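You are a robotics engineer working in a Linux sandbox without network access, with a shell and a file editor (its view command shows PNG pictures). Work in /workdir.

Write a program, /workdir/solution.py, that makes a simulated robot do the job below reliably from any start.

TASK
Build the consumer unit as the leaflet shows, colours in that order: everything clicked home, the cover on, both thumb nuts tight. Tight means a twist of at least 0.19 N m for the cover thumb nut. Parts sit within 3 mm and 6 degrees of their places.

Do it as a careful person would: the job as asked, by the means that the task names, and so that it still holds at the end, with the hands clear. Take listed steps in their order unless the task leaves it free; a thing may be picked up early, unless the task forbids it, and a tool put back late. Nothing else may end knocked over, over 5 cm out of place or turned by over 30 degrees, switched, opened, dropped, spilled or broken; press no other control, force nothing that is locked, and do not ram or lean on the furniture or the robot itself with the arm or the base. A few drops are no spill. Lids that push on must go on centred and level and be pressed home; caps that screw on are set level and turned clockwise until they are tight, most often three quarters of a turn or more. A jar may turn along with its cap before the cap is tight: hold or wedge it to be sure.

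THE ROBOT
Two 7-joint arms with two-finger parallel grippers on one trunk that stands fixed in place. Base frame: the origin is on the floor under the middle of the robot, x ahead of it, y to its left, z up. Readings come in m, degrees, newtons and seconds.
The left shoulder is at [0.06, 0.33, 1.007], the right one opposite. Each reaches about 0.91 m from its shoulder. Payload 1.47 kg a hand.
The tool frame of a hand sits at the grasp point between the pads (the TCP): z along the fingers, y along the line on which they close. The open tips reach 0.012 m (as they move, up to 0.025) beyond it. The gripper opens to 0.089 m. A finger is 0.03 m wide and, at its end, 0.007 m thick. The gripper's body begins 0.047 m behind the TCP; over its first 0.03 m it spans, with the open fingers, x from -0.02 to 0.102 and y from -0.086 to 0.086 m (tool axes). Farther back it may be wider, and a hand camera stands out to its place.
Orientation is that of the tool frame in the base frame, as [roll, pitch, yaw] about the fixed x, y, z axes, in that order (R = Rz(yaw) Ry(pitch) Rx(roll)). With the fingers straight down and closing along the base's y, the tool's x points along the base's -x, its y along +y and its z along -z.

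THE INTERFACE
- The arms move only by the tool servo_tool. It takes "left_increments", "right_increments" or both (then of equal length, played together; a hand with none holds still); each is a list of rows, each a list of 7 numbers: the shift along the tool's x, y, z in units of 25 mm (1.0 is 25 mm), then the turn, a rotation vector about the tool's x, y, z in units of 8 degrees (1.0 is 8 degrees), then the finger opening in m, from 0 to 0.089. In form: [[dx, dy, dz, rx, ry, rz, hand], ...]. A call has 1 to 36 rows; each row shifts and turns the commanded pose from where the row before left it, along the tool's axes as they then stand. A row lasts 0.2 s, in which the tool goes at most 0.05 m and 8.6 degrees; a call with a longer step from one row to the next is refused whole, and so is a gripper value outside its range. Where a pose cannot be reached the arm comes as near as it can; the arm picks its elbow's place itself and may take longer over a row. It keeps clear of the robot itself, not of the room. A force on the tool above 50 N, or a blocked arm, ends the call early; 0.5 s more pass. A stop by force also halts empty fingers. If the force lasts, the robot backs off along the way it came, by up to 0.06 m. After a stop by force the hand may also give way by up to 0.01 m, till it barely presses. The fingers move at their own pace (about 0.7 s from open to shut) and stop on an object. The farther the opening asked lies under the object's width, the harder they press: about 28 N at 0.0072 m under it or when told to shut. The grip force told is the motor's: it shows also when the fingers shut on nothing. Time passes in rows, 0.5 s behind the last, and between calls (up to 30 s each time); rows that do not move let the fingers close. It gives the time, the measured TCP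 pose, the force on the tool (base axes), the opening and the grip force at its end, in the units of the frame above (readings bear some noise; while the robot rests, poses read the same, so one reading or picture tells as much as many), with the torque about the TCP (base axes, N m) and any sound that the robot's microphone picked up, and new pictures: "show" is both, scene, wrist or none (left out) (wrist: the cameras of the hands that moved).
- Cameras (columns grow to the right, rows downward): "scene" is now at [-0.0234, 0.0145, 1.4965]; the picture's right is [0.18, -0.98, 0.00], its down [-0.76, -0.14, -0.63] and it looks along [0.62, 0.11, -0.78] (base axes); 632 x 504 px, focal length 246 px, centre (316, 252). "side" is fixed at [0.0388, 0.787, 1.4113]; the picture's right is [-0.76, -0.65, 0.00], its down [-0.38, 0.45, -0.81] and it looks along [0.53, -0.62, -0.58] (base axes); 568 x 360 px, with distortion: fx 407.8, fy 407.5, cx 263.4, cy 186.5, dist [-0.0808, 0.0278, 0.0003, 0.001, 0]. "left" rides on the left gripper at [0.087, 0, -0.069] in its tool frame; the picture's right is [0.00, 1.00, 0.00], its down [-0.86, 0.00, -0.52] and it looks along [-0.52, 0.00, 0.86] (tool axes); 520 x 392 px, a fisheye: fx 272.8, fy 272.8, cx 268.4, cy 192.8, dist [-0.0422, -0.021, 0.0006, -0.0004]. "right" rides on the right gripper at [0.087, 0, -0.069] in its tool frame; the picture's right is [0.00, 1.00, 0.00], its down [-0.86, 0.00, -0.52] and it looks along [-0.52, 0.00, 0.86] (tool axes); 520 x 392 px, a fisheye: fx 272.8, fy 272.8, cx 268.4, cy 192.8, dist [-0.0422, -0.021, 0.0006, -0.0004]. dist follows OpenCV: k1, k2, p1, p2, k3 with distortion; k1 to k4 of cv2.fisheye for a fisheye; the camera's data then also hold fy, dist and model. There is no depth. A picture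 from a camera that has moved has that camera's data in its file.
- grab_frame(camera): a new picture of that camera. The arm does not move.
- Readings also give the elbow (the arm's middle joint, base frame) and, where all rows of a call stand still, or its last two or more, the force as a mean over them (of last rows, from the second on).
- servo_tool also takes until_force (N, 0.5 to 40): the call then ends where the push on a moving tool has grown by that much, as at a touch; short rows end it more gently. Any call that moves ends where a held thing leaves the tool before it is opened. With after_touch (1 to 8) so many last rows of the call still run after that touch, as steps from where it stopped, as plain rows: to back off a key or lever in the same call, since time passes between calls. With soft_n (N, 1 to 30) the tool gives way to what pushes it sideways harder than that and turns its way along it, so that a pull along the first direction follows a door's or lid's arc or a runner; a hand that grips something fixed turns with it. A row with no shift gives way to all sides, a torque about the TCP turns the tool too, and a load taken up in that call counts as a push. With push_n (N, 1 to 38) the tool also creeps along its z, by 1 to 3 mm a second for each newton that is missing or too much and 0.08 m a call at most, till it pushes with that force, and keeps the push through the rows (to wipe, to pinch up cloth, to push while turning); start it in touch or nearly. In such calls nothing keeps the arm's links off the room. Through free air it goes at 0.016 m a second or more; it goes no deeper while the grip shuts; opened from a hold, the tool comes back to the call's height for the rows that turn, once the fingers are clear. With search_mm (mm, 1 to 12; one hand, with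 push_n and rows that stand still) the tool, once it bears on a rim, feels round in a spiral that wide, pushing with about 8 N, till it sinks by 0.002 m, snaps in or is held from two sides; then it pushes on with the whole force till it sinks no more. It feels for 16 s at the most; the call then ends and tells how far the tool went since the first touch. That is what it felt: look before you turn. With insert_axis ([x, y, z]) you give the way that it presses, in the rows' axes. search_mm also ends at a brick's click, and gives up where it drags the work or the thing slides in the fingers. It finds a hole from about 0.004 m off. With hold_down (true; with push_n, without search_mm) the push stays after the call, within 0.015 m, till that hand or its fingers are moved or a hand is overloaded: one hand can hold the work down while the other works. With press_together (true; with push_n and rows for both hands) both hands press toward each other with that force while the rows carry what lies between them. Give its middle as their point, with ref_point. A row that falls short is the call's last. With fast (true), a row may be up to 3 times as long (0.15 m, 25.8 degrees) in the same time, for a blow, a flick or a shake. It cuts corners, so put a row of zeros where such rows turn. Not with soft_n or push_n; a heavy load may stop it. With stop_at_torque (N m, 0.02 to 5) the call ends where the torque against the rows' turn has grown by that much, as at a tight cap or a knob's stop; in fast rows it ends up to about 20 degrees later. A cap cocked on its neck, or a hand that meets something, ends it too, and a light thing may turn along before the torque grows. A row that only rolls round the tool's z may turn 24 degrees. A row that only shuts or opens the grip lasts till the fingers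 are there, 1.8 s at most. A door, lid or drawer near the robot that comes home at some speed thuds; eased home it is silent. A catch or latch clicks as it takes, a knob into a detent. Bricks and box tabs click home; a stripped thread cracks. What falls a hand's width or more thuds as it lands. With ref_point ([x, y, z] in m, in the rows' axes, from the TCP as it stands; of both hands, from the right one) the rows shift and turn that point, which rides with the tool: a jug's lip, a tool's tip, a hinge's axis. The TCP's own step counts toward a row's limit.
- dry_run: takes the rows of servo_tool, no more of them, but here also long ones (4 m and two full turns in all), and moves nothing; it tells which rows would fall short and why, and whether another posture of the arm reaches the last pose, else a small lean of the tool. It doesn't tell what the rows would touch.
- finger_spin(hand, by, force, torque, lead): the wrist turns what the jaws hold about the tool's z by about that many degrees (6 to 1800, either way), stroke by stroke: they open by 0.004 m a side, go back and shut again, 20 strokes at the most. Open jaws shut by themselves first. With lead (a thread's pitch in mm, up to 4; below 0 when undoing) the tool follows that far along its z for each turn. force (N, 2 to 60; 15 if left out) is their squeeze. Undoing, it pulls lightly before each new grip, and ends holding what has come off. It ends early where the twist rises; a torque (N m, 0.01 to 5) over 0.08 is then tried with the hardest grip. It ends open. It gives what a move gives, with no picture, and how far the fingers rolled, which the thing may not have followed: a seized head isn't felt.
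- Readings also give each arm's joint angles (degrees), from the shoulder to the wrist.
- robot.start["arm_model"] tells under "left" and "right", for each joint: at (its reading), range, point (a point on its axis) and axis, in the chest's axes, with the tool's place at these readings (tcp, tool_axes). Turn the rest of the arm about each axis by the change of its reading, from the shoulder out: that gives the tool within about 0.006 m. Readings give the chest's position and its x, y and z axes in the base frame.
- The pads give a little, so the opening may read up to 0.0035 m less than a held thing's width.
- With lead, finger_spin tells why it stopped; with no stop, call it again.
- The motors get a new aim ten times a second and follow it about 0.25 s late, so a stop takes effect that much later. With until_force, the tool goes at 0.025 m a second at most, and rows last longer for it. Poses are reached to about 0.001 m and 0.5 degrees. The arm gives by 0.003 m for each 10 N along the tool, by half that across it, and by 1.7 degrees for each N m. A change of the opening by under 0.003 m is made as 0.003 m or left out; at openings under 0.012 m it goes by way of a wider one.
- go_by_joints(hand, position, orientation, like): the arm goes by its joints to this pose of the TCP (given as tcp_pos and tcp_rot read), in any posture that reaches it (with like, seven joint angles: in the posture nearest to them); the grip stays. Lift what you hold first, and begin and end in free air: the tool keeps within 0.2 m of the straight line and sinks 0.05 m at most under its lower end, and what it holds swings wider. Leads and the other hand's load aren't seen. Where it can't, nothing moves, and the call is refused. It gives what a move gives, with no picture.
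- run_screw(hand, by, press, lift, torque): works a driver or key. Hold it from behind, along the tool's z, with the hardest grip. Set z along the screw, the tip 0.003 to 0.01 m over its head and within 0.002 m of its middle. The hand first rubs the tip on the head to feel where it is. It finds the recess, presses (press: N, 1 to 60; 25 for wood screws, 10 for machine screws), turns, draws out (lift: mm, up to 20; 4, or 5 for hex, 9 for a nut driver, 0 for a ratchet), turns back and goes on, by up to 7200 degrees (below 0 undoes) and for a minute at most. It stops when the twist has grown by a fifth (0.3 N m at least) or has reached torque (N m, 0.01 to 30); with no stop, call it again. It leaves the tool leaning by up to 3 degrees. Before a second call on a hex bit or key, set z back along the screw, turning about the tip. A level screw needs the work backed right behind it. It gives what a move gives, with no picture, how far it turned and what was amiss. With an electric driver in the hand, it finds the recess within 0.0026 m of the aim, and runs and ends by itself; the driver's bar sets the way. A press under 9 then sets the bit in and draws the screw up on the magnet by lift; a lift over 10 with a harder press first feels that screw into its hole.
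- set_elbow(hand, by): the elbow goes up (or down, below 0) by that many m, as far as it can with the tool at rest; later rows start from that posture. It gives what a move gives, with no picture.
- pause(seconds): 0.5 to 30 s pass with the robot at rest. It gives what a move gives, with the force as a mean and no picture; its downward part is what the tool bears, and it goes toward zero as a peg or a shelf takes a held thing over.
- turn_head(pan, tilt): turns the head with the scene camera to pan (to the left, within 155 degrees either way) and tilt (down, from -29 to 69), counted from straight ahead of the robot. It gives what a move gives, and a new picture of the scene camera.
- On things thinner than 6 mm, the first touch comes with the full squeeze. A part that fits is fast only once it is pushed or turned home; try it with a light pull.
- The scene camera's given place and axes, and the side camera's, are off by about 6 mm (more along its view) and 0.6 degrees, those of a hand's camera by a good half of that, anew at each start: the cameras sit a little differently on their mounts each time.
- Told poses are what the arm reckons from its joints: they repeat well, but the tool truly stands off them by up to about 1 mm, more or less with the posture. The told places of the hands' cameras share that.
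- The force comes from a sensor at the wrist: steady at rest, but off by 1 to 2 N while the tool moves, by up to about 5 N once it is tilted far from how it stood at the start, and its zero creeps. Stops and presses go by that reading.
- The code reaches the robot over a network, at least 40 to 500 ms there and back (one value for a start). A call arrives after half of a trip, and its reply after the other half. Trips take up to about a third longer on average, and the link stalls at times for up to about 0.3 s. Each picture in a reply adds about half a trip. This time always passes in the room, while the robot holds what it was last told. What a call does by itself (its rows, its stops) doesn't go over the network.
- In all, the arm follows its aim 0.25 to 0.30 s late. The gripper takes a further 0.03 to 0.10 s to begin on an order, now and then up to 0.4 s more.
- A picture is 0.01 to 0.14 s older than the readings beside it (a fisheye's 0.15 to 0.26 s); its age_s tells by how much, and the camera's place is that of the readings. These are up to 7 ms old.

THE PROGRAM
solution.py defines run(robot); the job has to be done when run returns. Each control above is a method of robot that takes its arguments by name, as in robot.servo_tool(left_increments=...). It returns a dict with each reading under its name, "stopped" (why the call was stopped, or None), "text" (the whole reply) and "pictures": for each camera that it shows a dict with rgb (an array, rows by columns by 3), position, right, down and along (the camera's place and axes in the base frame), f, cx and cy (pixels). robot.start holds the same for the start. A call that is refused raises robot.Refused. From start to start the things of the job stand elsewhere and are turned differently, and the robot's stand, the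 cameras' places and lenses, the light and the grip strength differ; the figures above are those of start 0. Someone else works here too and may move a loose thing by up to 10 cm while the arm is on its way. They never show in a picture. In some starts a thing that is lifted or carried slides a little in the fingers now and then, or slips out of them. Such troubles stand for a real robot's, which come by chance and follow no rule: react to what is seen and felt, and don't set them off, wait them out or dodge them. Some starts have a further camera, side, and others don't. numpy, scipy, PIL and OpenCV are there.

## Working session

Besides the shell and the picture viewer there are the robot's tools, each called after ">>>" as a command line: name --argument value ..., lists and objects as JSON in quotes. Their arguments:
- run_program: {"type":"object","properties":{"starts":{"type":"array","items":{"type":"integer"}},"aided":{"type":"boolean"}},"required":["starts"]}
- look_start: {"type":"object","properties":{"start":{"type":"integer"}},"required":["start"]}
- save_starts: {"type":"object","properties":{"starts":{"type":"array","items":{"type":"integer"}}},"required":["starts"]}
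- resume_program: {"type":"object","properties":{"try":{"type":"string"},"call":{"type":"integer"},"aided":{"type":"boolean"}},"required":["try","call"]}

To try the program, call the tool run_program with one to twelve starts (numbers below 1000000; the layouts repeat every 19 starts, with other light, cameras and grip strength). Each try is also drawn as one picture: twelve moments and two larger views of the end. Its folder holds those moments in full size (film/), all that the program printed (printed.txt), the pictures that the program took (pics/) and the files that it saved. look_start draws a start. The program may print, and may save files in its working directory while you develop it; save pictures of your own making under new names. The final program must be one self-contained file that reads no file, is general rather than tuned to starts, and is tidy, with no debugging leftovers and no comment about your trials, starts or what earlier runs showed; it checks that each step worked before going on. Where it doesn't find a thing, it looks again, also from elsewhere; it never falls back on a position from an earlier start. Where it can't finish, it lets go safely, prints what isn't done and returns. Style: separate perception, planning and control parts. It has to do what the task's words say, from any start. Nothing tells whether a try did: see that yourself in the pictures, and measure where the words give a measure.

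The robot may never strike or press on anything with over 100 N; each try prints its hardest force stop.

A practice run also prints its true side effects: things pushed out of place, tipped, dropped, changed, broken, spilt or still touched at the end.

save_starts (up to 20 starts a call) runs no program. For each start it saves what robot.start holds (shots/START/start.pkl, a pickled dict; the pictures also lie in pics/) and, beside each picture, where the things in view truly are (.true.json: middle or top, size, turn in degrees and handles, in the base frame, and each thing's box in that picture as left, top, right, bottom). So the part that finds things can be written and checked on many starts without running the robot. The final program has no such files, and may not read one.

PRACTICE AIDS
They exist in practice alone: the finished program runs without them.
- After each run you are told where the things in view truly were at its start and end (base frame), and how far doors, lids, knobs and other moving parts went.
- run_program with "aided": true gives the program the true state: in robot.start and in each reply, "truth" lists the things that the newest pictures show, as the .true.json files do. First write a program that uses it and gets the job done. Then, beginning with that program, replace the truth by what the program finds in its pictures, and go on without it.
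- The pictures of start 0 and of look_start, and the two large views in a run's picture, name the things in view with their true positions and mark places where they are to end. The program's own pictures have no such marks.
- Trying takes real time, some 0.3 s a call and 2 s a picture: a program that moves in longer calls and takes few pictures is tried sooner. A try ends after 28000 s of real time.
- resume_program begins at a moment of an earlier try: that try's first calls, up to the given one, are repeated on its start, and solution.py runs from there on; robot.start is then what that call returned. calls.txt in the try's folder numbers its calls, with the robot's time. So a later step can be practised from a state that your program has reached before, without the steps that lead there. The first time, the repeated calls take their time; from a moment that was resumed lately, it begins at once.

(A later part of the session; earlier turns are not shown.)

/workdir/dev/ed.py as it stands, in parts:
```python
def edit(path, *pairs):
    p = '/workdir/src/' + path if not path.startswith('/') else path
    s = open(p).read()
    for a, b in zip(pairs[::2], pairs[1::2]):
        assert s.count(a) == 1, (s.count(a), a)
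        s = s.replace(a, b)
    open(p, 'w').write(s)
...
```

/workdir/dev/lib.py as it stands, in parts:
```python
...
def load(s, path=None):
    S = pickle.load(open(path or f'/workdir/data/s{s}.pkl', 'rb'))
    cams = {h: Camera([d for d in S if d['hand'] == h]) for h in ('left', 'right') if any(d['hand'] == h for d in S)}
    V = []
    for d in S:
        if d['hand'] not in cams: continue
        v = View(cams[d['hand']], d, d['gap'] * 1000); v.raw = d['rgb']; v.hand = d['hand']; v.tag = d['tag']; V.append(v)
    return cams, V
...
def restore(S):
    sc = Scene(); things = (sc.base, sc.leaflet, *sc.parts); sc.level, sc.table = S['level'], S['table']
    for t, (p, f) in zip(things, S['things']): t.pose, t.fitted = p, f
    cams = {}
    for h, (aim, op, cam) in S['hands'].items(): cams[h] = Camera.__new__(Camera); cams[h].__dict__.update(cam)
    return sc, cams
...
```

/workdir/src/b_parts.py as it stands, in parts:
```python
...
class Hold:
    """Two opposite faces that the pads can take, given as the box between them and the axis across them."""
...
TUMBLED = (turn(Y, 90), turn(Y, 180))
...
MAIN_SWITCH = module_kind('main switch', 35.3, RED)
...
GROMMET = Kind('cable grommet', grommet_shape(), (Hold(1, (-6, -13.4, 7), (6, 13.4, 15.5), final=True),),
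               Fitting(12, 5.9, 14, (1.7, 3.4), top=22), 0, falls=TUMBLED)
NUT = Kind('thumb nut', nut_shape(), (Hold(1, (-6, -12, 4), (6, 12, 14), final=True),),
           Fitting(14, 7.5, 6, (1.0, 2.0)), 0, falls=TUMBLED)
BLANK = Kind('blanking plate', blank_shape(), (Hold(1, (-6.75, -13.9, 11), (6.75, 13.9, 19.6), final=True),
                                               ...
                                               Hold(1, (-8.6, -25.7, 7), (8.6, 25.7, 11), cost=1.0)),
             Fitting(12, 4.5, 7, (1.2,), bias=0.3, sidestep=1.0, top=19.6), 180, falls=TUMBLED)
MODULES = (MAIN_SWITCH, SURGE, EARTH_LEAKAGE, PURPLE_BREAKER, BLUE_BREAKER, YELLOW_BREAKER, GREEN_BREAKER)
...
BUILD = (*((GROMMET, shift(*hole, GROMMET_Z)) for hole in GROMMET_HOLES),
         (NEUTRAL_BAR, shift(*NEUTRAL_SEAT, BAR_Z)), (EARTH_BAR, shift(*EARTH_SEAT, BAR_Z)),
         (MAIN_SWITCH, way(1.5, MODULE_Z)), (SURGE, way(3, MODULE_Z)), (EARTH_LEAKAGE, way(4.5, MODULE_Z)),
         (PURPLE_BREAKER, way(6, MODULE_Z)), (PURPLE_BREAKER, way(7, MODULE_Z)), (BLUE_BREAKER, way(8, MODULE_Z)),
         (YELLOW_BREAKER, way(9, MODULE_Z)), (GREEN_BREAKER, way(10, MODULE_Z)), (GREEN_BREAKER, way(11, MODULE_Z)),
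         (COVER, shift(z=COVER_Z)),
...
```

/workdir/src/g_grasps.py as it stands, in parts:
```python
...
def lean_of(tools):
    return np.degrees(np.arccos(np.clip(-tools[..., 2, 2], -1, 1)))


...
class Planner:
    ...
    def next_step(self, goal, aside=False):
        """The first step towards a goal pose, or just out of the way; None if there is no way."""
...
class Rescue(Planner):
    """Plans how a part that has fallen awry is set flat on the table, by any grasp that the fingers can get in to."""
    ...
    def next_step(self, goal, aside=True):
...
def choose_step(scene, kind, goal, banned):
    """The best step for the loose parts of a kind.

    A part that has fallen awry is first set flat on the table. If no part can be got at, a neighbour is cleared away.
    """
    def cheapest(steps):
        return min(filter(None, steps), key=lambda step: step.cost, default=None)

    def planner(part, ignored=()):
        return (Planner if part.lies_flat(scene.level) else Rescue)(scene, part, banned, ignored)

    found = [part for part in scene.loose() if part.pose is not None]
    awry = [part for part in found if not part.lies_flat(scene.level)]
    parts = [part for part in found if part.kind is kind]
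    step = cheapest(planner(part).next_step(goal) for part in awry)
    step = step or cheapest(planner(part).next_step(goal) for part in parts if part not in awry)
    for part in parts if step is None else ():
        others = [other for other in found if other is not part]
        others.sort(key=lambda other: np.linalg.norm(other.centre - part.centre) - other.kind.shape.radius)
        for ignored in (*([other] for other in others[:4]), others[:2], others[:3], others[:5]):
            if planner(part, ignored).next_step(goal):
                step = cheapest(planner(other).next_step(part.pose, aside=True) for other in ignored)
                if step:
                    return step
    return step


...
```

```bash
cd /workdir && export OMP_NUM_THREADS=1 OPENBLAS_NUM_THREADS=1 && cat > /tmp/e3.py <<'E'
exec(open('dev/ed.py').read())
edit('b_parts.py',
'''top=22), 0, falls=TUMBLED)''', '''top=22), 0, falls=TUMBLED,
               spare_holds=(Hold(2, (-5, -5, 0), (5, 5, 22), cost=1.0),))''',
'''(1.0, 2.0)), 0, falls=TUMBLED)''', '''(1.0, 2.0)), 0, falls=TUMBLED,
           spare_holds=(Hold(2, (-5, -5, 0), (5, 5, 13.7), cost=1.0),))''',
'''top=19.6), 180, falls=TUMBLED)''', '''top=19.6), 180, falls=TUMBLED,
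             spare_holds=(Hold(2, (-6.75, -13.8, 0), (6.75, 13.8, 19.6), cost=1.0),))''')
edit('g_grasps.py',
'''                if step:
                    return step
    return step
''', '''                if step:
                    return step
    return step or cheapest(Rescue(scene, part, banned).next_step(goal) for part in parts if part not in awry)
''')
E
python /tmp/e3.py; python /tmp/t2.py "[41,105,108,112,138,129]"; python /tmp/t84.py 2>&1 | head -0; cat > /tmp/t3.py <<'E'
exec(open('/workdir/dev/lib.py').read())
S = pickle.load(open('/workdir/runs/032_start84/states.pkl','rb'))[208]
sc, cams = restore(S)
st = choose_step(sc, MAIN_SWITCH, sc.base.pose @ BUILD[4][1], [])
print(st.side, st.grasp, lean_of(st.source @ st.grasp.tool), lean_of(st.target @ st.grasp.tool), st.target, st.cost)
E
python /tmp/t3.py
```

```text
41 earth bar [ 688.3  -183.75  747.27] 8898 take 0
   w 8.4 none; min lean 93.0
   w 14.0 none; min lean 85.0
   w 24.5 handling 272 reach 112 crowd 0 both 0 body ok 33 fingers ok 0 best -5.4
   w 74.0 none; min lean 5.0
   w 80.0 handling 525 reach 501 crowd 0 both 0 body ok 0 fingers ok 174 best -5.3
   w 8.4 none; min lean 93.0
   w 14.0 none; min lean 85.0
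   w 24.5 none; min lean 120.0
   w 74.0 none; min lean 35.0
   w 80.0 handling 23 reach 13 crowd 0 both 0 body ok 0 fingers ok 18 best -27.5
105 blanking plate [808.11  98.37 748.63] 2598 take 0
   w 17.2 none; min lean 89.0
   w 19.6 handling 455 reach 0 crowd 0 both 0 body ok 0 fingers ok 0 best -57.9
   w 27.8 handling 14 reach 2 crowd 0 both 0 body ok 0 fingers ok 0 best -58.8
   w 51.4 handling 227 reach 32 crowd 0 both 0 body ok 0 fingers ok 2 best -20.5
   w 17.2 none; min lean 89.0
   w 19.6 none; min lean 120.0
   w 27.8 none; min lean 31.0
   w 51.4 none; min lean 29.0
108 thumb nut [621.83 139.81 752.33] 1814 take 0
   w 13.7 handling 280 reach 258 crowd 0 both 0 body ok 0 fingers ok 0 best -56.2
   w 24.0 handling 620 reach 601 crowd 0 both 0 body ok 7 fingers ok 0 best -53.0
   w 13.7 handling 256 reach 227 crowd 0 both 0 body ok 0 fingers ok 0 best -55.5
   w 24.0 handling 392 reach 331 crowd 0 both 0 body ok 16 fingers ok 0 best -47.0
   w 13.7 handling 197 reach 166 crowd 0 both 0 body ok 0 fingers ok 0 best -56.3
   w 24.0 handling 32 reach 20 crowd 0 both 0 body ok 0 fingers ok 0 best -46.1
   w 13.7 handling 129 reach 111 crowd 0 both 0 body ok 0 fingers ok 0 best -56.8
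   w 24.0 none; min lean 41.0
   w 13.7 handling 69 reach 40 crowd 0 both 0 body ok 0 fingers ok 0 best -57.8
   w 24.0 none; min lean 56.0
   w 13.7 handling 26 reach 14 crowd 0 both 0 body ok 0 fingers ok 0 best -59.6
   w 24.0 none; min lean 71.0
   w 13.7 handling 5 reach 2 crowd 0 both 0 body ok 0 fingers ok 0 best -61.8
   w 24.0 none; min lean 86.0
   w 13.7 none; min lean 41.0
   w 24.0 none; min lean 80.0
   w 13.7 none; min lean 56.0
   w 24.0 none; min lean 67.0
   w 13.7 none; min lean 71.0
   w 24.0 none; min lean 55.0
   w 13.7 none; min lean 86.0
   w 24.0 none; min lean 44.0
   w 13.7 none; min lean 101.0
   w 24.0 none; min lean 35.0
   w 13.7 none; min lean 116.0
   w 24.0 handling 1 reach 1 crowd 0 both 0 body ok 0 fingers ok 0 best -55.2
   w 13.7 none; min lean 109.0
   w 24.0 none; min lean 32.0
   w 13.7 none; min lean 94.0
   w 24.0 none; min lean 39.0
   w 13.7 none; min lean 79.0
   w 24.0 none; min lean 49.0
   w 13.7 none; min lean 64.0
   w 24.0 none; min lean 61.0
   w 13.7 none; min lean 49.0
   w 24.0 none; min lean 74.0
   w 13.7 handling 2 reach 2 crowd 0 both 0 body ok 0 fingers ok 0 best -66.6
   w 24.0 none; min lean 87.0
   w 13.7 handling 15 reach 15 crowd 0 both 0 body ok 0 fingers ok 0 best -60.1
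   w 24.0 none; min lean 79.0
   w 13.7 handling 46 reach 46 crowd 0 both 0 body ok 0 fingers ok 0 best -58.2
   w 24.0 none; min lean 64.0
   w 13.7 handling 101 reach 101 crowd 0 both 0 body ok 0 fingers ok 0 best -57.1
   w 24.0 none; min lean 49.0
   w 13.7 handling 158 reach 158 crowd 0 both 0 body ok 0 fingers ok 0 best -56.5
   w 24.0 none; min lean 34.0
   w 13.7 handling 221 reach 209 crowd 0 both 0 body ok 0 fingers ok 0 best -56.2
   w 24.0 handling 170 reach 170 crowd 0 both 0 body ok 0 fingers ok 0 best -60.6
112 thumb nut [806.92 249.25 752.33] 1814 take 0
   w 13.7 handling 280 reach 0 crowd 0 both 0 body ok 0 fingers ok 0 best -56.1
   w 24.0 handling 618 reach 173 crowd 13 both 0 body ok 33 fingers ok 64 best 43.9
   w 13.7 handling 219 reach 0 crowd 0 both 0 body ok 0 fingers ok 0 best -56.0
   w 24.0 handling 164 reach 36 crowd 0 both 0 body ok 4 fingers ok 10 best -32.5
   w 13.7 handling 156 reach 0 crowd 0 both 0 body ok 0 fingers ok 0 best -56.3
   w 24.0 none; min lean 34.0
   w 13.7 handling 100 reach 0 crowd 0 both 0 body ok 0 fingers ok 0 best -57.1
   w 24.0 none; min lean 49.0
   w 13.7 handling 46 reach 0 crowd 0 both 0 body ok 0 fingers ok 0 best -58.2
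   w 24.0 none; min lean 64.0
   w 13.7 handling 15 reach 0 crowd 0 both 0 body ok 0 fingers ok 0 best -60.0
   w 24.0 none; min lean 79.0
   w 13.7 handling 2 reach 0 crowd 0 both 0 body ok 0 fingers ok 0 best -66.5
   w 24.0 none; min lean 87.0
   w 13.7 none; min lean 49.0
   w 24.0 none; min lean 74.0
   w 13.7 none; min lean 64.0
   w 24.0 none; min lean 61.0
   w 13.7 none; min lean 79.0
   w 24.0 none; min lean 49.0
   w 13.7 none; min lean 94.0
   w 24.0 none; min lean 39.0
   w 13.7 none; min lean 109.0
   w 24.0 none; min lean 32.0
   w 13.7 none; min lean 116.0
   w 24.0 handling 1 reach 1 crowd 0 both 0 body ok 0 fingers ok 0 best -67.1
   w 13.7 none; min lean 101.0
   w 24.0 none; min lean 35.0
   w 13.7 none; min lean 86.0
   w 24.0 none; min lean 44.0
   w 13.7 none; min lean 71.0
   w 24.0 none; min lean 55.0
   w 13.7 none; min lean 56.0
   w 24.0 none; min lean 68.0
   w 13.7 none; min lean 41.0
   w 24.0 none; min lean 80.0
   w 13.7 handling 5 reach 0 crowd 0 both 0 body ok 0 fingers ok 0 best -61.7
   w 24.0 none; min lean 86.0
   w 13.7 handling 26 reach 0 crowd 0 both 0 body ok 0 fingers ok 0 best -59.3
   w 24.0 none; min lean 71.0
   w 13.7 handling 70 reach 0 crowd 0 both 0 body ok 0 fingers ok 0 best -57.6
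   w 24.0 none; min lean 56.0
   w 13.7 handling 131 reach 0 crowd 0 both 0 body ok 0 fingers ok 0 best -56.7
   w 24.0 none; min lean 41.0
   w 13.7 handling 198 reach 0 crowd 0 both 0 body ok 0 fingers ok 0 best -56.2
   w 24.0 handling 32 reach 2 crowd 0 both 0 body ok 0 fingers ok 2 best -19.7
   w 13.7 handling 256 reach 0 crowd 0 both 0 body ok 0 fingers ok 0 best -55.4
   w 24.0 handling 398 reach 108 crowd 7 both 0 body ok 19 fingers ok 43 best 35.7
138 blanking plate [594.57 -31.4  817.06] 2598 take 0
   w 17.2 none; min lean 86.0
   w 19.6 handling 512 reach 512 crowd 0 both 0 body ok 450 fingers ok 0 best -4.2
   w 27.8 handling 26 reach 16 crowd 0 both 0 body ok 16 fingers ok 0 best -13.3
   w 51.4 handling 285 reach 250 crowd 0 both 0 body ok 271 fingers ok 0 best -3.9
   w 17.2 none; min lean 86.0
   w 19.6 none; min lean 120.0
   w 27.8 handling 11 reach 0 crowd 0 both 0 body ok 0 fingers ok 0 best -30.7
   w 51.4 handling 43 reach 31 crowd 0 both 0 body ok 31 fingers ok 0 best -5.3
129 neutral bar [740.17  31.19 755.19] 8898 take 0
   w 8.4 none; min lean 97.0
   w 14.0 none; min lean 76.0
   w 24.5 handling 657 reach 460 crowd 0 both 0 body ok 138 fingers ok 0 best -4.0
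   w 74.0 handling 2 reach 2 crowd 0 both 0 body ok 2 fingers ok 0 best -26.4
   w 80.0 handling 692 reach 269 crowd 0 both 0 body ok 262 fingers ok 0 best -4.8
   w 8.4 none; min lean 97.0
   w 14.0 none; min lean 76.0
   w 24.5 none; min lean 119.0
   w 74.0 none; min lean 44.0
   w 80.0 handling 169 reach 0 crowd 0 both 0 body ok 0 fingers ok 0 best -7.6
left Grasp(tool=array([[  0.  ,   0.  ,   1.  , -17.88],
       [  0.  ,   1.  ,   0.  ,   0.  ],
       [ -1.  ,   0.  ,   0.  ,  32.25],
       [  0.  ,   0.  ,   0.  ,   1.  ]]), width=np.float64(82.0), final=np.False_, cost=np.float64(0.9377575663677556)) 24.484001377952225 0.0 [[ -0.    -0.97  -0.26 549.96]
 [  0.    -0.26   0.97 182.81]
 [ -1.     0.     0.   757.65]
 [  0.     0.     0.     1.  ]] 6.555667
```

```bash
cd /workdir && cat dev/x_drop.py; awk 'length > 120 {print FILENAME": "FNR": "length}' src/*.py
```

```text
def run(robot):
    spy = G['spy'] = Spy(robot, 0); A = Assembly(spy); sc = A.scene; rng = np.random.default_rng(int(A.hands['left'].pose[0, 3] * 10))
    try:
        A.survey()
        part = min(sc.loose(GROMMET), key=lambda p: np.linalg.norm(p.centre[:2] - [520, 0]))
        for other in sc.loose(GROMMET): other.fitted = other is not part
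        for i in range(14):
            try:
                A.empty_hand()
                while sc.lost: A.find_again(next(iter(sc.lost)))
                if part.pose is None: break
                step = choose_step(sc, GROMMET, sc.base.pose @ BUILD[0][1], [])
                if step is None or not A.take(step): continue
                P = Planner(sc, part); spots, cramp = P.free_spots(0)
                spot = spots[np.argmin(cramp + np.linalg.norm(spots[:, :2, 3] - [540, 60 if step.side == 'left' else -60], axis=1) / 400)][:3, 3]
                hand = A.hand; bearing = np.degrees(np.arctan2(*(spot - SHOULDERS[step.side])[1::-1]))
                tool = shift(*spot + [0, 0, rng.uniform(45, 110)]) @ turn(Z, bearing + 180) @ turn(Y, 180 + rng.uniform(-10, 55))
                if not np.isfinite(Posture(step.side, tool).cost()): tool = tool @ turn(Z, 180)
                A.carry_to(tool); hand.move([tool]); A.let_go(shift(*spot)); sc.lose(part)
                air = A.airspace(); hand.move(air.climb(hand.aim, air.above(hand.aim)[2, 3])[1:])
            except Trouble as e: log('trouble', e)
    except Exception: log(traceback.format_exc()[-700:])
    pickle.dump(SHOTS, open('shots.pkl', 'wb'))
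src/b_parts.py: 186: 122
src/c_vision.py: 157: 121
src/d_search.py: 112: 124
src/d_search.py: 244: 124
src/d_search.py: 249: 124
src/d_search.py: 260: 130
src/d_search.py: 265: 122
src/d_search.py: 276: 121
src/e_scene.py: 75: 122
src/e_scene.py: 157: 124
src/f_planning.py: 54: 122
src/f_planning.py: 109: 121
src/f_planning.py: 110: 122
src/f_planning.py: 111: 127
src/f_planning.py: 136: 122
src/g_grasps.py: 153: 122
src/g_grasps.py: 158: 123
src/g_grasps.py: 309: 122
src/h_control.py: 101: 124
src/h_control.py: 139: 122
src/h_control.py: 188: 121
src/i_job.py: 10: 125
src/i_job.py: 40: 124
src/i_job.py: 90: 122
src/i_job.py: 112: 129
src/i_job.py: 166: 128
```

```bash
cd /workdir && awk 'length > 120 {print FILENAME":"FNR":"$0}' src/*.py; cat src/c_vision.py; sed -n 1,150p src/d_search.py
```

```text
src/b_parts.py:186:                           (((self.BACK_WALL, 1200), 900), ((100, 1200), (-900, table[:, 1].min() - self.SIDE_WALL_GAP)))]
src/c_vision.py:157:            depth[first], colour[first], normal[first], owner[first] = distance[first], seen[first], facing[first], index
src/d_search.py:112:        height, colour, _ = max(template(kind, rest)[0], key=lambda layer: (layer[1] not in (WHITE, SCREWS), len(layer[2])))
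src/d_search.py:244:        spots = grid(*(np.arange(area[0][i], area[1][i], 4) for i in (0, 1)), heights[heights < 2 * self.kind.shape.radius])
src/d_search.py:249:        poses[:, :3, 3] = self.chance.choice(spots, len(poses), p=odds / odds.sum()) - dot(poses[:, :3, :3], marks[:, None])
src/d_search.py:260:            trials = self.shaken(poses[:, None].repeat(12, 1), reach * (2 + radius / 25), freedom * reach * min(15, 600 / radius))
src/d_search.py:265:            if all(np.linalg.norm((twins - other)[:, :3] * [15, 15, 15, 1], axis=(1, 2)).min() > 9 for other in distinct):
src/d_search.py:276:        contours = fit(thing, self.views[:4], self.known, apply, [5, 5, 5, *(8 * freedom + 1e-3)], COARSE[1:] * 2 + FINE)
src/e_scene.py:75:                if score * fit_standing(thing, showing(views, thing), search.known, COARSE[:1] + COARSE + FINE)[0] > 0.15:
src/e_scene.py:157:        share, count = support(fit(thing, [view], others, apply, [3, 0.3, 3, 0.5, 3, twist], COARSE * 2 + FINE), thing.pose)
src/f_planning.py:54:    """The aim with which an arm, whose joints and wrist give like springs, pushes straight down at a pose of its tool."""
src/f_planning.py:109:        room = np.minimum(*(np.linalg.norm(p[..., :2] - parked, axis=-1) for p in (self.flange, self.tools[..., :3, 3])))
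src/f_planning.py:110:        cost = (np.maximum(stretch - LONGEST_SPAN + 39, 0) / 30) ** 2 + (np.maximum(np.abs(self.roll) - 100, 0) / 40) ** 2
src/f_planning.py:111:        possible = (stretch < LONGEST_SPAN) & (stretch > 330) & (span[..., 0] > 150) & (np.abs(self.roll) < 155) & (room > 240)
src/f_planning.py:136:        quads = [*zip(lower, np.roll(lower, -1, 0), np.roll(upper, -1, 0), upper), lower[::half // 2], upper[::half // 2]]
src/g_grasps.py:153:            room = np.minimum(self.relief.headroom(wrist, ARM_RADIUS + 10), wrist[..., 2].min(-1) - self.scene.level - 10)
src/g_grasps.py:158:        """The cost of what stands near the gripper, drawn back so far, for each column that is still possible in a row."""
src/g_grasps.py:309:    return np.array([spun(shift(*base[:3, :3] @ (offset + [0, fitting.bias, fitting.entry])) @ seat, twist) @ invert(seat)
src/h_control.py:101:        if not self.follow(poses, stride, until_force=force) and not re.search('was asked|its limit|blocked', self.stopped):
src/h_control.py:139:    """Lowers a held part till it touches, which it should a little under the end of a way. Returns how much too early."""
src/h_control.py:188:    """Lowers a held part over what it has to slip over, feeling round if it comes to rest too high or tilts the hand."""
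src/i_job.py:10:ROOM_FOR_THE_LOST = Kind('room over the unit for a part that may have fallen on it', Shape([box(160, 110, (0, 125), WHITE)]))
src/i_job.py:40:        return Airspace(self.hand.side, Relief(things, scene.table), scene.level + TALLEST_PART * over_all, np.vstack(load))
src/i_job.py:90:        return self.photograph(side, [viewpoint(side, target, distance, bearing + roll) for roll in (-125, -50, 50, 125)])
src/i_job.py:112:        side = min(SHOULDERS, key=lambda side: abs(rough.centre[1] - SHOULDERS[side][1]) - 200 * (self.hands[side] is self.hand))
src/i_job.py:166:        """Sets the held part down. If it touches too early, it has slid in the fingers or, beyond some slack, met something."""

# ======================================================================================================
# Perception: pictures, colours, and fitting models to them
# ======================================================================================================

CAMERA_ON_TOOL = pose_from([87, 0, -69], np.array([[0, 1, 0], [-0.8561, 0, -0.5168], [-0.5168, 0, 0.8561]]).T)

# For each colour: log(red / green), log(blue / green), their spread along and across that direction,
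# and its brightness as a share of white: the least on a side face, the least on a top face, the most.
PALETTE = np.array([
    [0.20, -0.19, 0.065, 0.030, 0.22, 0.22, 0.80],    # table
    [0.01, -0.01, 0.040, 0.030, 0.30, 0.62, 1.50],    # white
    [-0.02, 0.04, 0.030, 0.025, 0.25, 0.45, 0.95],    # grey
    [-0.01, 0.05, 0.045, 0.040, 0.08, 0.22, 0.46],    # dark
    [-0.01, 0.03, 0.045, 0.040, 0.00, 0.00, 0.32],    # black
    [0.10, -0.08, 0.090, 0.060, 0.00, 0.00, 0.27],    # shadow
    [0.88, -0.05, 0.200, 0.080, 0.20, 0.45, 1.20],    # red
    [0.46, -0.75, 0.150, 0.070, 0.35, 0.65, 1.40],    # orange
    [0.19, -0.61, 0.100, 0.045, 0.30, 0.55, 1.40],    # brass
    [0.15, -0.97, 0.170, 0.045, 0.35, 0.55, 1.40],    # yellow
    [-0.45, -0.65, 0.140, 0.065, 0.12, 0.55, 1.20],   # lime
    [-0.54, -0.44, 0.150, 0.060, 0.20, 0.35, 0.85],   # green
    [-0.37, 0.51, 0.130, 0.065, 0.18, 0.45, 1.20],    # blue
    [0.32, 0.56, 0.140, 0.055, 0.20, 0.40, 1.10],     # purple
    [0.50, -0.40, 0.110, 0.045, 0.45, 0.50, 1.30],    # copper
    [0.11, -0.27, 0.170, 0.030, 0.30, 0.52, 1.30],    # steel screws in brass
    [-0.16, 0.35, 0.120, 0.055, 0.10, 0.15, 0.70],    # navy: blue in the shade
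    [-0.22, -0.48, 0.130, 0.070, 0.12, 0.25, 0.70],   # olive: lime in the shade
], np.float32)
DULLED = {BLUE: NAVY, LIME: OLIVE, BRASS: SCREWS}    # how narrow faces look when they are blurred or shaded


def colour_features(rgb):
    """Chroma and brightness of white-balanced pixels."""
    logs = np.log(rgb + 0.06)
    return logs[..., 0] - logs[..., 1], logs[..., 2] - logs[..., 1], rgb.max(-1)


def likeness(features, colour, on_top=False):
    """How well pixels go with a colour (one, or one for each pixel), from 0 to 1."""
    red, blue, brightness = features
    mid_red, mid_blue, along, across, side_low, top_low, high = np.moveaxis(PALETTE[colour], -1, 0)
    low = top_low if on_top else side_low
    hue = np.arctan2(mid_blue, mid_red)
    red, blue = red - mid_red, blue - mid_blue
    misfit = (((red * np.cos(hue) + blue * np.sin(hue)) / along) ** 2
              + ((blue * np.cos(hue) - red * np.sin(hue)) / across) ** 2
              + ((brightness - np.clip(brightness, low, high)) / 0.05) ** 2)
    return 1 / (1 + (misfit / 5) ** 2)


def unlike(first, second):
    """Whether two colours can be told apart."""
    def typical(colour):
        return PALETTE[colour, 0], PALETTE[colour, 1], PALETTE[colour, 5:].mean(-1)
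    return np.maximum(likeness(typical(first), second), likeness(typical(second), first)) < 0.4


def white_of(rgb):
    """The mean of a picture's brightest neutral pixels that are not burnt out."""
    pixels = rgb[::3, ::3].reshape(-1, 3).astype(np.float32)
    pixels = pixels[pixels.max(1) < 250]
    darkest = pixels.min(1)
    low, high = np.percentile(darkest, [95, 99])
    return pixels[(darkest >= low) & (darkest <= high)].mean(0)


def sample(image, pixels):
    """An image's values at pixel positions of any array shape."""
    flat = np.nan_to_num(pixels.reshape(-1, 2)).astype(np.float32)
    padded = np.resize(flat, (-(-len(flat) // 1024), 1024, 2)) if len(flat) else np.zeros((1, 1, 2), np.float32)
    values = cv2.remap(image, padded, None, cv2.INTER_LINEAR)
    return values.reshape(-1, *image.shape[2:])[:len(flat)].reshape(pixels.shape[:-1] + image.shape[2:])


class Camera:
    """A hand's fisheye camera: its lens, the error of its mount and its colour cast."""

    def __init__(self, pictures):
        first = pictures[0]
        self.focus, self.middle = np.array([first['f'], first['fy']]), np.array([first['cx'], first['cy']])
        angles = np.linspace(0, 1.3, 1301)
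        self.lens = angles, angles * (1 + sum(k * angles ** (2 * i + 2) for i, k in enumerate(first['dist'])))
        self.mount = np.eye(4)
        cast = np.median([white / white.mean() for white in (white_of(p['rgb']) for p in pictures)], 0)
        self.cast = cast.astype(np.float32)
        rows, columns = np.indices(first['rgb'].shape[:2])
        self.field = ((np.hypot(columns - self.middle[0], rows - self.middle[1]) < 252)
                      & (rows > 2) & (rows < 335) & (columns > 2) & (columns < columns.max() - 2))

    def pixels(self, points):
        radius = np.hypot(points[..., 0], points[..., 1]) + 1e-9
        scale = np.interp(np.arctan2(radius, points[..., 2]), *self.lens, right=9) / radius
        return points[..., :2] * scale[..., None] * self.focus + self.middle

    def rays(self, pixels):
        flat = (pixels - self.middle) / self.focus
        radius = np.hypot(flat[..., 0], flat[..., 1]) + 1e-9
        angle = np.interp(radius, *self.lens[::-1])
        return np.concatenate([flat * (np.sin(angle) / radius)[..., None], np.cos(angle)[..., None]], -1)


class View:
    """One picture of a hand's camera, taken with the fingers at some opening."""

    def __init__(self, camera, picture, opening):
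        self.camera = camera
        axes = np.array([picture['right'], picture['down'], picture['along']]).T
        self.told = pose_from(np.array(picture['position']) * 1000, axes)
        self.tool = self.told @ invert(CAMERA_ON_TOOL)
        rgb = cv2.GaussianBlur(picture['rgb'].astype(np.float32), (0, 0), 0.6) / camera.cast
        darkest = rgb.min(-1)[camera.field]
        red, blue, _ = colour_features(rgb[camera.field] / 200)
        brown = rgb[camera.field][(red > 0.1) & (blue < -0.08), 1]
        table_white = 1.9 * np.median(brown) if len(brown) > 5000 else 0
        self.rgb = rgb / np.float32(max(np.percentile(darkest, 97), table_white))
        self.clear = self.clear_of_fingers(max(0, round(opening)))

    def clear_of_fingers(self, opening):
        """The mask of the pixels that show the room."""
        eye = invert(self.tool) @ self.pose
        height, width = self.camera.field.shape
        pixels = grid(np.arange(0, height, 2.0), np.arange(0, width, 2.0))[:, ::-1] + 0.5
        depth = finger_shape(opening, 1.0).cast(eye[:3, 3], self.camera.rays(pixels) @ eye[:3, :3].T)[0]
        free = np.isinf(depth).reshape(-(-height // 2), -1).repeat(2, 0).repeat(2, 1)[:height, :width]
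        return (free & self.camera.field).astype(np.float32)

    @property
    def pose(self):
        return self.told @ self.camera.mount

    @property
    def eye(self):
        return self.pose[:3, 3]

    def pixels(self, points):
        pose = self.pose
        return self.camera.pixels((points - pose[:3, 3]) @ pose[:3, :3])

    def rays(self, pixels):
        return self.camera.rays(pixels) @ self.pose[:3, :3].T

    def shows(self, pixels):
        return sample(self.clear, pixels) > 0.99

    def features(self, pixels):
        return colour_features(sample(self.rgb, pixels))

    def render(self, things, pixels):
        """Distance, colour, normal and index of the thing that each pixel should show; -1 for the table."""
        rays, eye = self.rays(pixels), self.eye
        depth, colour = np.full(len(rays), np.inf), np.full(len(rays), TABLE)
        normal, owner = np.zeros((len(rays), 3)), np.full(len(rays), -1)
        for index, thing in enumerate(things):
            distance, seen, facing = thing.cast(eye, rays)
            first = distance < depth
            depth[first], colour[first], normal[first], owner[first] = distance[first], seen[first], facing[first], index
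        return depth, colour, normal, owner


class Contour:
    """The edges of a thing that a view should show, with the colours expected on their two sides."""

    def __init__(self, view, thing, others):
        self.view = view
        points, directions = thing.kind.shape.edge_samples(max(1.5, thing.kind.shape.radius / 35))
        self.points, self.directions = points, directions
        pixels, normals, stretch = self.project(thing.pose)
        usable = view.shows(pixels + 2 * normals) & view.shows(pixels - 2 * normals) & (stretch > 0.3)
        points, directions, pixels, normals = (a[usable] for a in (points, directions, pixels, normals))
        sides = np.concatenate([pixels - 0.35 * normals, pixels + 0.35 * normals])
        depth, colour, facing, owner = (a.reshape(2, len(points), *a.shape[1:])
                                        for a in view.render([thing, *others], sides))
        distance = np.linalg.norm(carry(thing.pose, points) - view.eye, axis=1)
        touching = (owner == 0) & (np.abs(depth - distance) < 2)
        in_front = (depth < distance - 2).any(0)
        creased = (colour[0] != colour[1]) | ((facing[0] * facing[1]).sum(1) < 0.7) | ~touching.all(0)
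        keep = touching.any(0) & ~in_front & creased
        self.points, self.directions, self.colours = points[keep], directions[keep], colour[:, keep]
        wide = np.concatenate([pixels[keep] - 1.8 * normals[keep], pixels[keep] + 1.8 * normals[keep]])
        broad = (view.render([thing, *others], wide)[1].reshape(2, -1) == self.colours).all(0)
        self.contrasting = broad & unlike(*self.colours)
        self.telling = self.contrasting if self.contrasting.sum() > 20 else broad & (self.colours[0] != self.colours[1])

    def project(self, pose):
        """Pixels of the edge points, the edges' normals there, and how little the edges are foreshortened."""
        world = carry(pose, self.points)
        pixels = self.view.pixels(world)
        step = self.view.pixels(world + 0.1 * self.directions @ pose[:3, :3].T) - pixels
        scale = 10 * np.linalg.norm(world - self.view.eye, axis=1) / self.view.camera.focus[0]
        return pixels, unit(step)[:, ::-1] * [-1, 1], np.linalg.norm(step, axis=1) * scale

    def by_colour(self, pixels, normals, reach):
        """Offsets along the normals at which the expected change of colour is seen, and its strength."""
        steps = np.arange(-reach - 2, reach + 2.01, 0.5)
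        line = pixels[:, None] + steps[:, None] * normals[:, None]
        features = self.view.features(line)
        lead = likeness(features, self.colours[0][:, None]) - likeness(features, self.colours[1][:, None])
        total = np.cumsum(np.pad(lead * self.view.shows(line), ((0, 0), (1, 0))), 1)
        change = ((total[:, 4:-5] - total[:, :-9]) - (total[:, 9:] - total[:, 5:-4])) / 8
        best = (change * (1 - 0.3 * (steps[4:-4] / reach) ** 2)).argmax(1)
        return steps[4:-4][best], np.maximum(change[np.arange(len(best)), best], 0) * self.contrasting

    def by_gradient(self, pixels, normals, reach):
        """Offsets along the normals at which the picture has an edge, and its strength."""
        steps = np.arange(-reach - 1, reach + 1.01, 0.5)
        line = pixels[:, None] + steps[:, None] * normals[:, None]
        along = normals[:, None, ::-1] * [1, -1]
        profile = sum(sample(self.view.rgb, line + k * along) for k in (-1, 0, 1)) / 3
        slope = np.linalg.norm(profile[:, 2:] - profile[:, :-2], axis=2)
        before, middle, after = slope[:, :-2], slope[:, 1:-1], slope[:, 2:]
        peaks = ((middle >= before) & (middle > after)) * middle * np.exp(-(steps[2:-2] / reach) ** 2)
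        rows, best = np.arange(len(pixels)), peaks.argmax(1)
        low, top, high = before[rows, best], middle[rows, best], after[rows, best]
        offsets = steps[2:-2][best] + np.clip(0.25 * (low - high) / (low - 2 * top + high - 1e-9), -0.5, 0.5)
        return offsets, np.clip((top - 0.025) / 0.12, 0, 1) * (peaks[rows, best] > 0)

    def sharp(self, pose):
        """For each edge point, whether the picture has any edge there."""
        offsets, strengths = self.by_gradient(*self.project(pose)[:2], 1.5)
        return (np.abs(offsets) < 0.8) & (strengths > 0.25)

    def support(self, pose):
        """For each edge point between different colours, whether the picture bears it out."""
        return (self.sharp(pose) | (self.by_colour(*self.project(pose)[:2], 1.5)[1] > 0.2))[self.telling]


COARSE = ((Contour.by_colour, 10), (Contour.by_colour, 6), (Contour.by_colour, 4))
FINE = ((Contour.by_colour, 3), (Contour.by_gradient, 2), (Contour.by_gradient, 1.5))


def fit(thing, views, others, apply, spread, stages):
    """Adjusts some values till the thing's edges lie on those of the pictures, and returns the contours.

    apply(values) moves the thing (or the cameras); spread tells how far from zero each value may well be.
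    """
    values, stiffness = np.zeros(len(spread)), 1 / np.square(spread)
    for number, (measure, reach) in enumerate(stages):
        apply(values)
        if number % 2 == 0:
            contours = [c for c in (Contour(view, thing, others) for view in views) if len(c.points)]
        if not contours:
            return []
        projected = [contour.project(thing.pose)[:2] for contour in contours]
        offsets, weights = map(np.concatenate, zip(*(measure(c, *p, reach) for c, p in zip(contours, projected))))
        pixels, normals = map(np.concatenate, zip(*projected))

        def travel(trial):
            apply(trial)
            moved = np.concatenate([c.view.pixels(carry(thing.pose, c.points)) for c in contours])
            return ((moved - pixels) * normals).sum(1)

        slopes = np.stack([travel(values + 0.01 * step) / 0.01 for step in np.eye(len(values))], 1)
        change = np.zeros(len(values))
        for tolerance in (1.0, 0.5, 0.3, 0.25):
            robust = weights / (1 + ((offsets - slopes @ change) / (tolerance * reach)) ** 2)
            change = np.linalg.solve((slopes.T * robust) @ slopes + np.diag(stiffness),
                                     (slopes.T * robust) @ offsets - stiffness * values)
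        values = values + change
    apply(values)
    return contours


def support(contours, pose):
    """The share of a thing's expected edges that the pictures show, and their number."""
    seen = np.concatenate([contour.support(pose) for contour in contours] + [np.zeros(0, bool)])
    return seen.sum() / max(len(seen), 1), len(seen)


def agreement(views, rivals, others):
    """How well each of two poses of a thing explains the colours of those pixels in which they differ."""
    total, count = np.zeros(2), 20
    for view in views:
        pixels = grid(*(np.arange(0.0, size, 2) for size in view.clear.shape))[:, ::-1]
        pixels = pixels[view.shows(pixels) & np.isfinite(rivals[0].cast(view.eye, view.rays(pixels))[0])]
        colours = np.array([view.render([rival, *others], pixels)[1] for rival in rivals])
        differ = colours[0] != colours[1]
        total += likeness(view.features(pixels[differ]), colours[:, differ]).sum(1)
        count += differ.sum()
    return total / count


def fit_standing(thing, views, others, stages, spread=(10, 10, 10)):
    """Fits a thing's place and turn at its present height; returns its support."""
    start, middle = thing.pose, thing.centre
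    spins_freely = not thing.kind.symmetry and thing.rest == 0

    def apply(values):
        thing.pose = shift(*middle) @ shift(*values[:2]) @ turn(Z, values[2]) @ shift(*-middle) @ start

    contours = fit(thing, views, others, apply, [*spread[:2], 1e-3 if spins_freely else spread[2]], stages)
    return support(contours, thing.pose)


# ======================================================================================================
# Perception: finding things
# ======================================================================================================

WORK_AREA = np.array([[330.0, -680.0], [1010.0, 720.0]])
SIX_WAYS_UP = np.array([turn(X, 0), turn(X, 180), *(turn(axis, 90) for axis in (X, -X, Y, -Y))])


@lru_cache(maxsize=None)
def template(kind, rest):
    """What a kind looks like from above: layers of (height, colour, points), and points round its foot."""
    shape = Shape([solid.moved(kind.rests[rest]) for solid in (kind.distant or kind.shape).solids])
    spacing, gap = max(1.5, shape.radius / 40), max(4.0, shape.radius / 12)
    low, high = shape.corners.min(0) - 2 * gap, shape.corners.max(0) + 2 * gap
    xs, ys = (np.arange(low[i], high[i], spacing) for i in (0, 1))
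    spots, sky = grid(xs, ys), 1e5 * Z
    rays = unit(np.c_[spots, np.zeros(len(spots))] - sky)
    depth, colour, _ = shape.cast(sky, rays)
    covered = np.isfinite(depth)
    height = (sky + rays * np.where(covered, depth, 0)[:, None])[:, 2]
    band = np.round(height / max(5, shape.radius / 10))
    layers = []
    for key in np.unique(np.c_[band, colour][covered], axis=0):
        members = covered & (band == key[0]) & (colour == key[1])
        if members.sum() > 5 and height[members].mean() < 100:
            layers.append((height[members].mean(), int(key[1]), spots[members]))
    outside = cv2.distanceTransform((~covered).reshape(len(xs), -1).astype(np.uint8), cv2.DIST_L2, 3) * spacing
    return layers, spots[(outside.ravel() > gap) & (outside.ravel() < 2 * gap)]


def best_views(views, point, count):
    """The views that show a point most plainly."""
    def merit(view):
        offset = view.eye - point
        around = point + np.array([[0, 0, 0], [25, 0, 0], [-25, 0, 0], [0, 25, 0], [0, -25, 0]])
        return view.shows(view.pixels(around)).mean() * offset[2] / np.linalg.norm(offset) ** 2.5
    return [view for view in sorted(views, key=merit, reverse=True)[:count] if merit(view) > 0]


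class Search:
    """Looks in some views for things that those known so far do not explain."""

    def __init__(self, views, known, level):
        self.views, self.known, self.level = views, [], level
        self.depth, self.explained = {}, {}
        for view in views:
            self.depth[view] = np.full(view.clear[::2, ::2].shape, 1e4, np.float32)
            self.explained[view] = likeness(colour_features(view.rgb), TABLE).astype(np.float32)
        for thing in known:
            self.add(thing)

    def add(self, thing):
        self.known.append(thing)
        for view in self.views:
            depth = self.depth[view]
            pixels = grid(*map(np.arange, depth.shape))[:, ::-1] * 2 + 0.5
            distance = thing.cast(view.eye, view.rays(pixels))[0].reshape(depth.shape)
            np.minimum(depth, distance, out=depth, casting='unsafe')
            grown = cv2.dilate(np.isfinite(distance).astype(np.uint8), np.ones((3, 3), np.uint8))
            covered = cv2.resize(grown, view.clear.shape[::-1], interpolation=cv2.INTER_NEAREST) > 0
            features = colour_features(view.rgb[covered])
            colours = {solid.colour for solid in thing.kind.shape.solids}
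            fits = np.max([likeness(features, colour) for colour in colours], 0)
            self.explained[view][covered] = np.maximum(self.explained[view][covered], fits)

    def looks(self, views, points):
        """For each view: the pixels of some points, and how plainly it shows them (zero if hidden)."""
        for view in views:
            offset, pixels = view.eye - points, view.pixels(points)
            distance = np.linalg.norm(offset, axis=1)
            plain = view.shows(pixels) & (distance < sample(self.depth[view], (pixels - 0.5) / 2) + 4)
            yield view, pixels, plain * (np.maximum(offset[:, 2], 0) / distance) ** 3 * (300 / distance) ** 2

    def evidence(self, views, points, colour):
        """How much better a colour at each point explains the views than what is known, from -1 to 1."""
        total, weight = np.zeros(len(points)), np.full(len(points), 0.1)
        for view, pixels, plain in self.looks(views, points):
            seen = plain > 0
            gain = likeness(view.features(pixels[seen]), colour, True) - sample(self.explained[view], pixels[seen])
            total[seen] += plain[seen] * gain
            weight += plain
        return total / weight

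    def vacancy(self, views, points):
        """How surely some view sees past each point, from 0 to 1; a half where none shows it."""
        best, seen = np.zeros(len(points)), np.zeros(len(points), bool)
        for view, pixels, plain in self.looks(views, points):
            best = np.maximum(best, (plain > 0) * sample(self.explained[view], pixels))
            seen |= plain > 0
        return np.where(seen, best, 0.5)

    def lattice(self, area, step):
        xs, ys = (np.arange(area[0][i], area[1][i], step) for i in (0, 1))
        return grid(xs, ys), (len(xs), len(ys))

    def table_outline(self):
        """The corners of the convex region that has the table's colour."""
        spots, size = self.lattice(WORK_AREA + [[-60, -150], [0, 150]], 4)
        total, weight = np.zeros(len(spots)), np.full(len(spots), 1e-3)
        for view, pixels, plain in self.looks(self.views, np.c_[spots, np.full(len(spots), self.level)]):
            total += plain * likeness(view.features(pixels), TABLE)
            weight += plain
        brown = (total / weight > 0.6).reshape(size).astype(np.uint8)
        brown = cv2.morphologyEx(brown, cv2.MORPH_OPEN, np.ones((9, 9), np.uint8))
        _, labels, stats, _ = cv2.connectedComponentsWithStats(brown)
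        large = (stats[labels, cv2.CC_STAT_AREA] > 1500) & (brown > 0)
        return cv2.convexHull(spots[large.ravel()].astype(np.float32))[:, 0]

    def seeds(self, kind, rest, area, count):
        """Places where a kind's telling colour shows up unexplained at the right height."""
        height, colour, _ = max(template(kind, rest)[0], key=lambda layer: (layer[1] not in (WHITE, SCREWS), len(layer[2])))
        spots, size = self.lattice(area, 4)
        points = np.c_[spots, np.full(len(spots), self.level + height)]
        gain = np.maximum(self.evidence(self.views, points, colour), 0).reshape(size)
        spot = cv2.GaussianBlur(gain, (0, 0), 1.3) - 1.2 * cv2.GaussianBlur(gain, (0, 0), 8)
        peaks = np.flatnonzero((spot == cv2.dilate(spot, np.ones((11, 11)))) & (spot > 0.08))
        peaks = peaks[np.argsort(-spot.flat[peaks])[:count]]
        return [(spot.flat[peak], spots[peak]) for peak in peaks]

    def match(self, kind, rest, area, views):
        """The best pose of a kind in one of its rests with its middle in an area, and the score of that."""
        layers, foot = template(kind, rest)
        step = max(2.0, kind.shape.radius / 25)
        half = int(np.linalg.norm(foot, axis=1).max() / step) + 1
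        spots, size = self.lattice(area + np.array([[-half * step], [half * step]]), step)
        shares = np.sqrt([len(points) for _, _, points in layers])
        terms = [(self.evidence(views, np.c_[spots, np.full(len(spots), self.level + height)], colour), points, share)
                 for (height, colour, points), share in zip(layers, shares / shares.sum())]
        terms.append((self.vacancy(views, np.c_[spots, np.full(len(spots), self.level)]) - 1, foot, 0.6))
        best = (-np.inf, None)
        for yaw in np.arange(0, 360 if rest else kind.symmetry or 1, 80 / half):
            score, turned = 0, turn(Z, yaw)[:2, :2]
            for values, points, share in terms:
                kernel = np.zeros((2 * half + 1,) * 2, np.float32)
                np.add.at(kernel, tuple(np.round(points @ turned.T / step + half).astype(int).T), share / len(points))
                score = score + cv2.matchTemplate(values.reshape(size).astype(np.float32), kernel, cv2.TM_CCORR)
            if score.max() > best[0]:
                place = area[0] + step * np.array(np.unravel_index(score.argmax(), score.shape))
                best = score.max(), shift(*place, self.level) @ turn(Z, yaw) @ kind.rests[rest]
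        return best

    def find_large(self, kind, area=WORK_AREA):
        """The likeliest pose of a large thing anywhere in an area, and its score."""
        return self.match(kind, 0, area, self.views)

    def find_small(self, kind, area=WORK_AREA):
        """The likeliest pose of a small part in an area that the edges bear out, and its score."""
        candidates = []
        seeds = [(strength, rest, spot) for rest in range(1 + len(kind.tilts))
```

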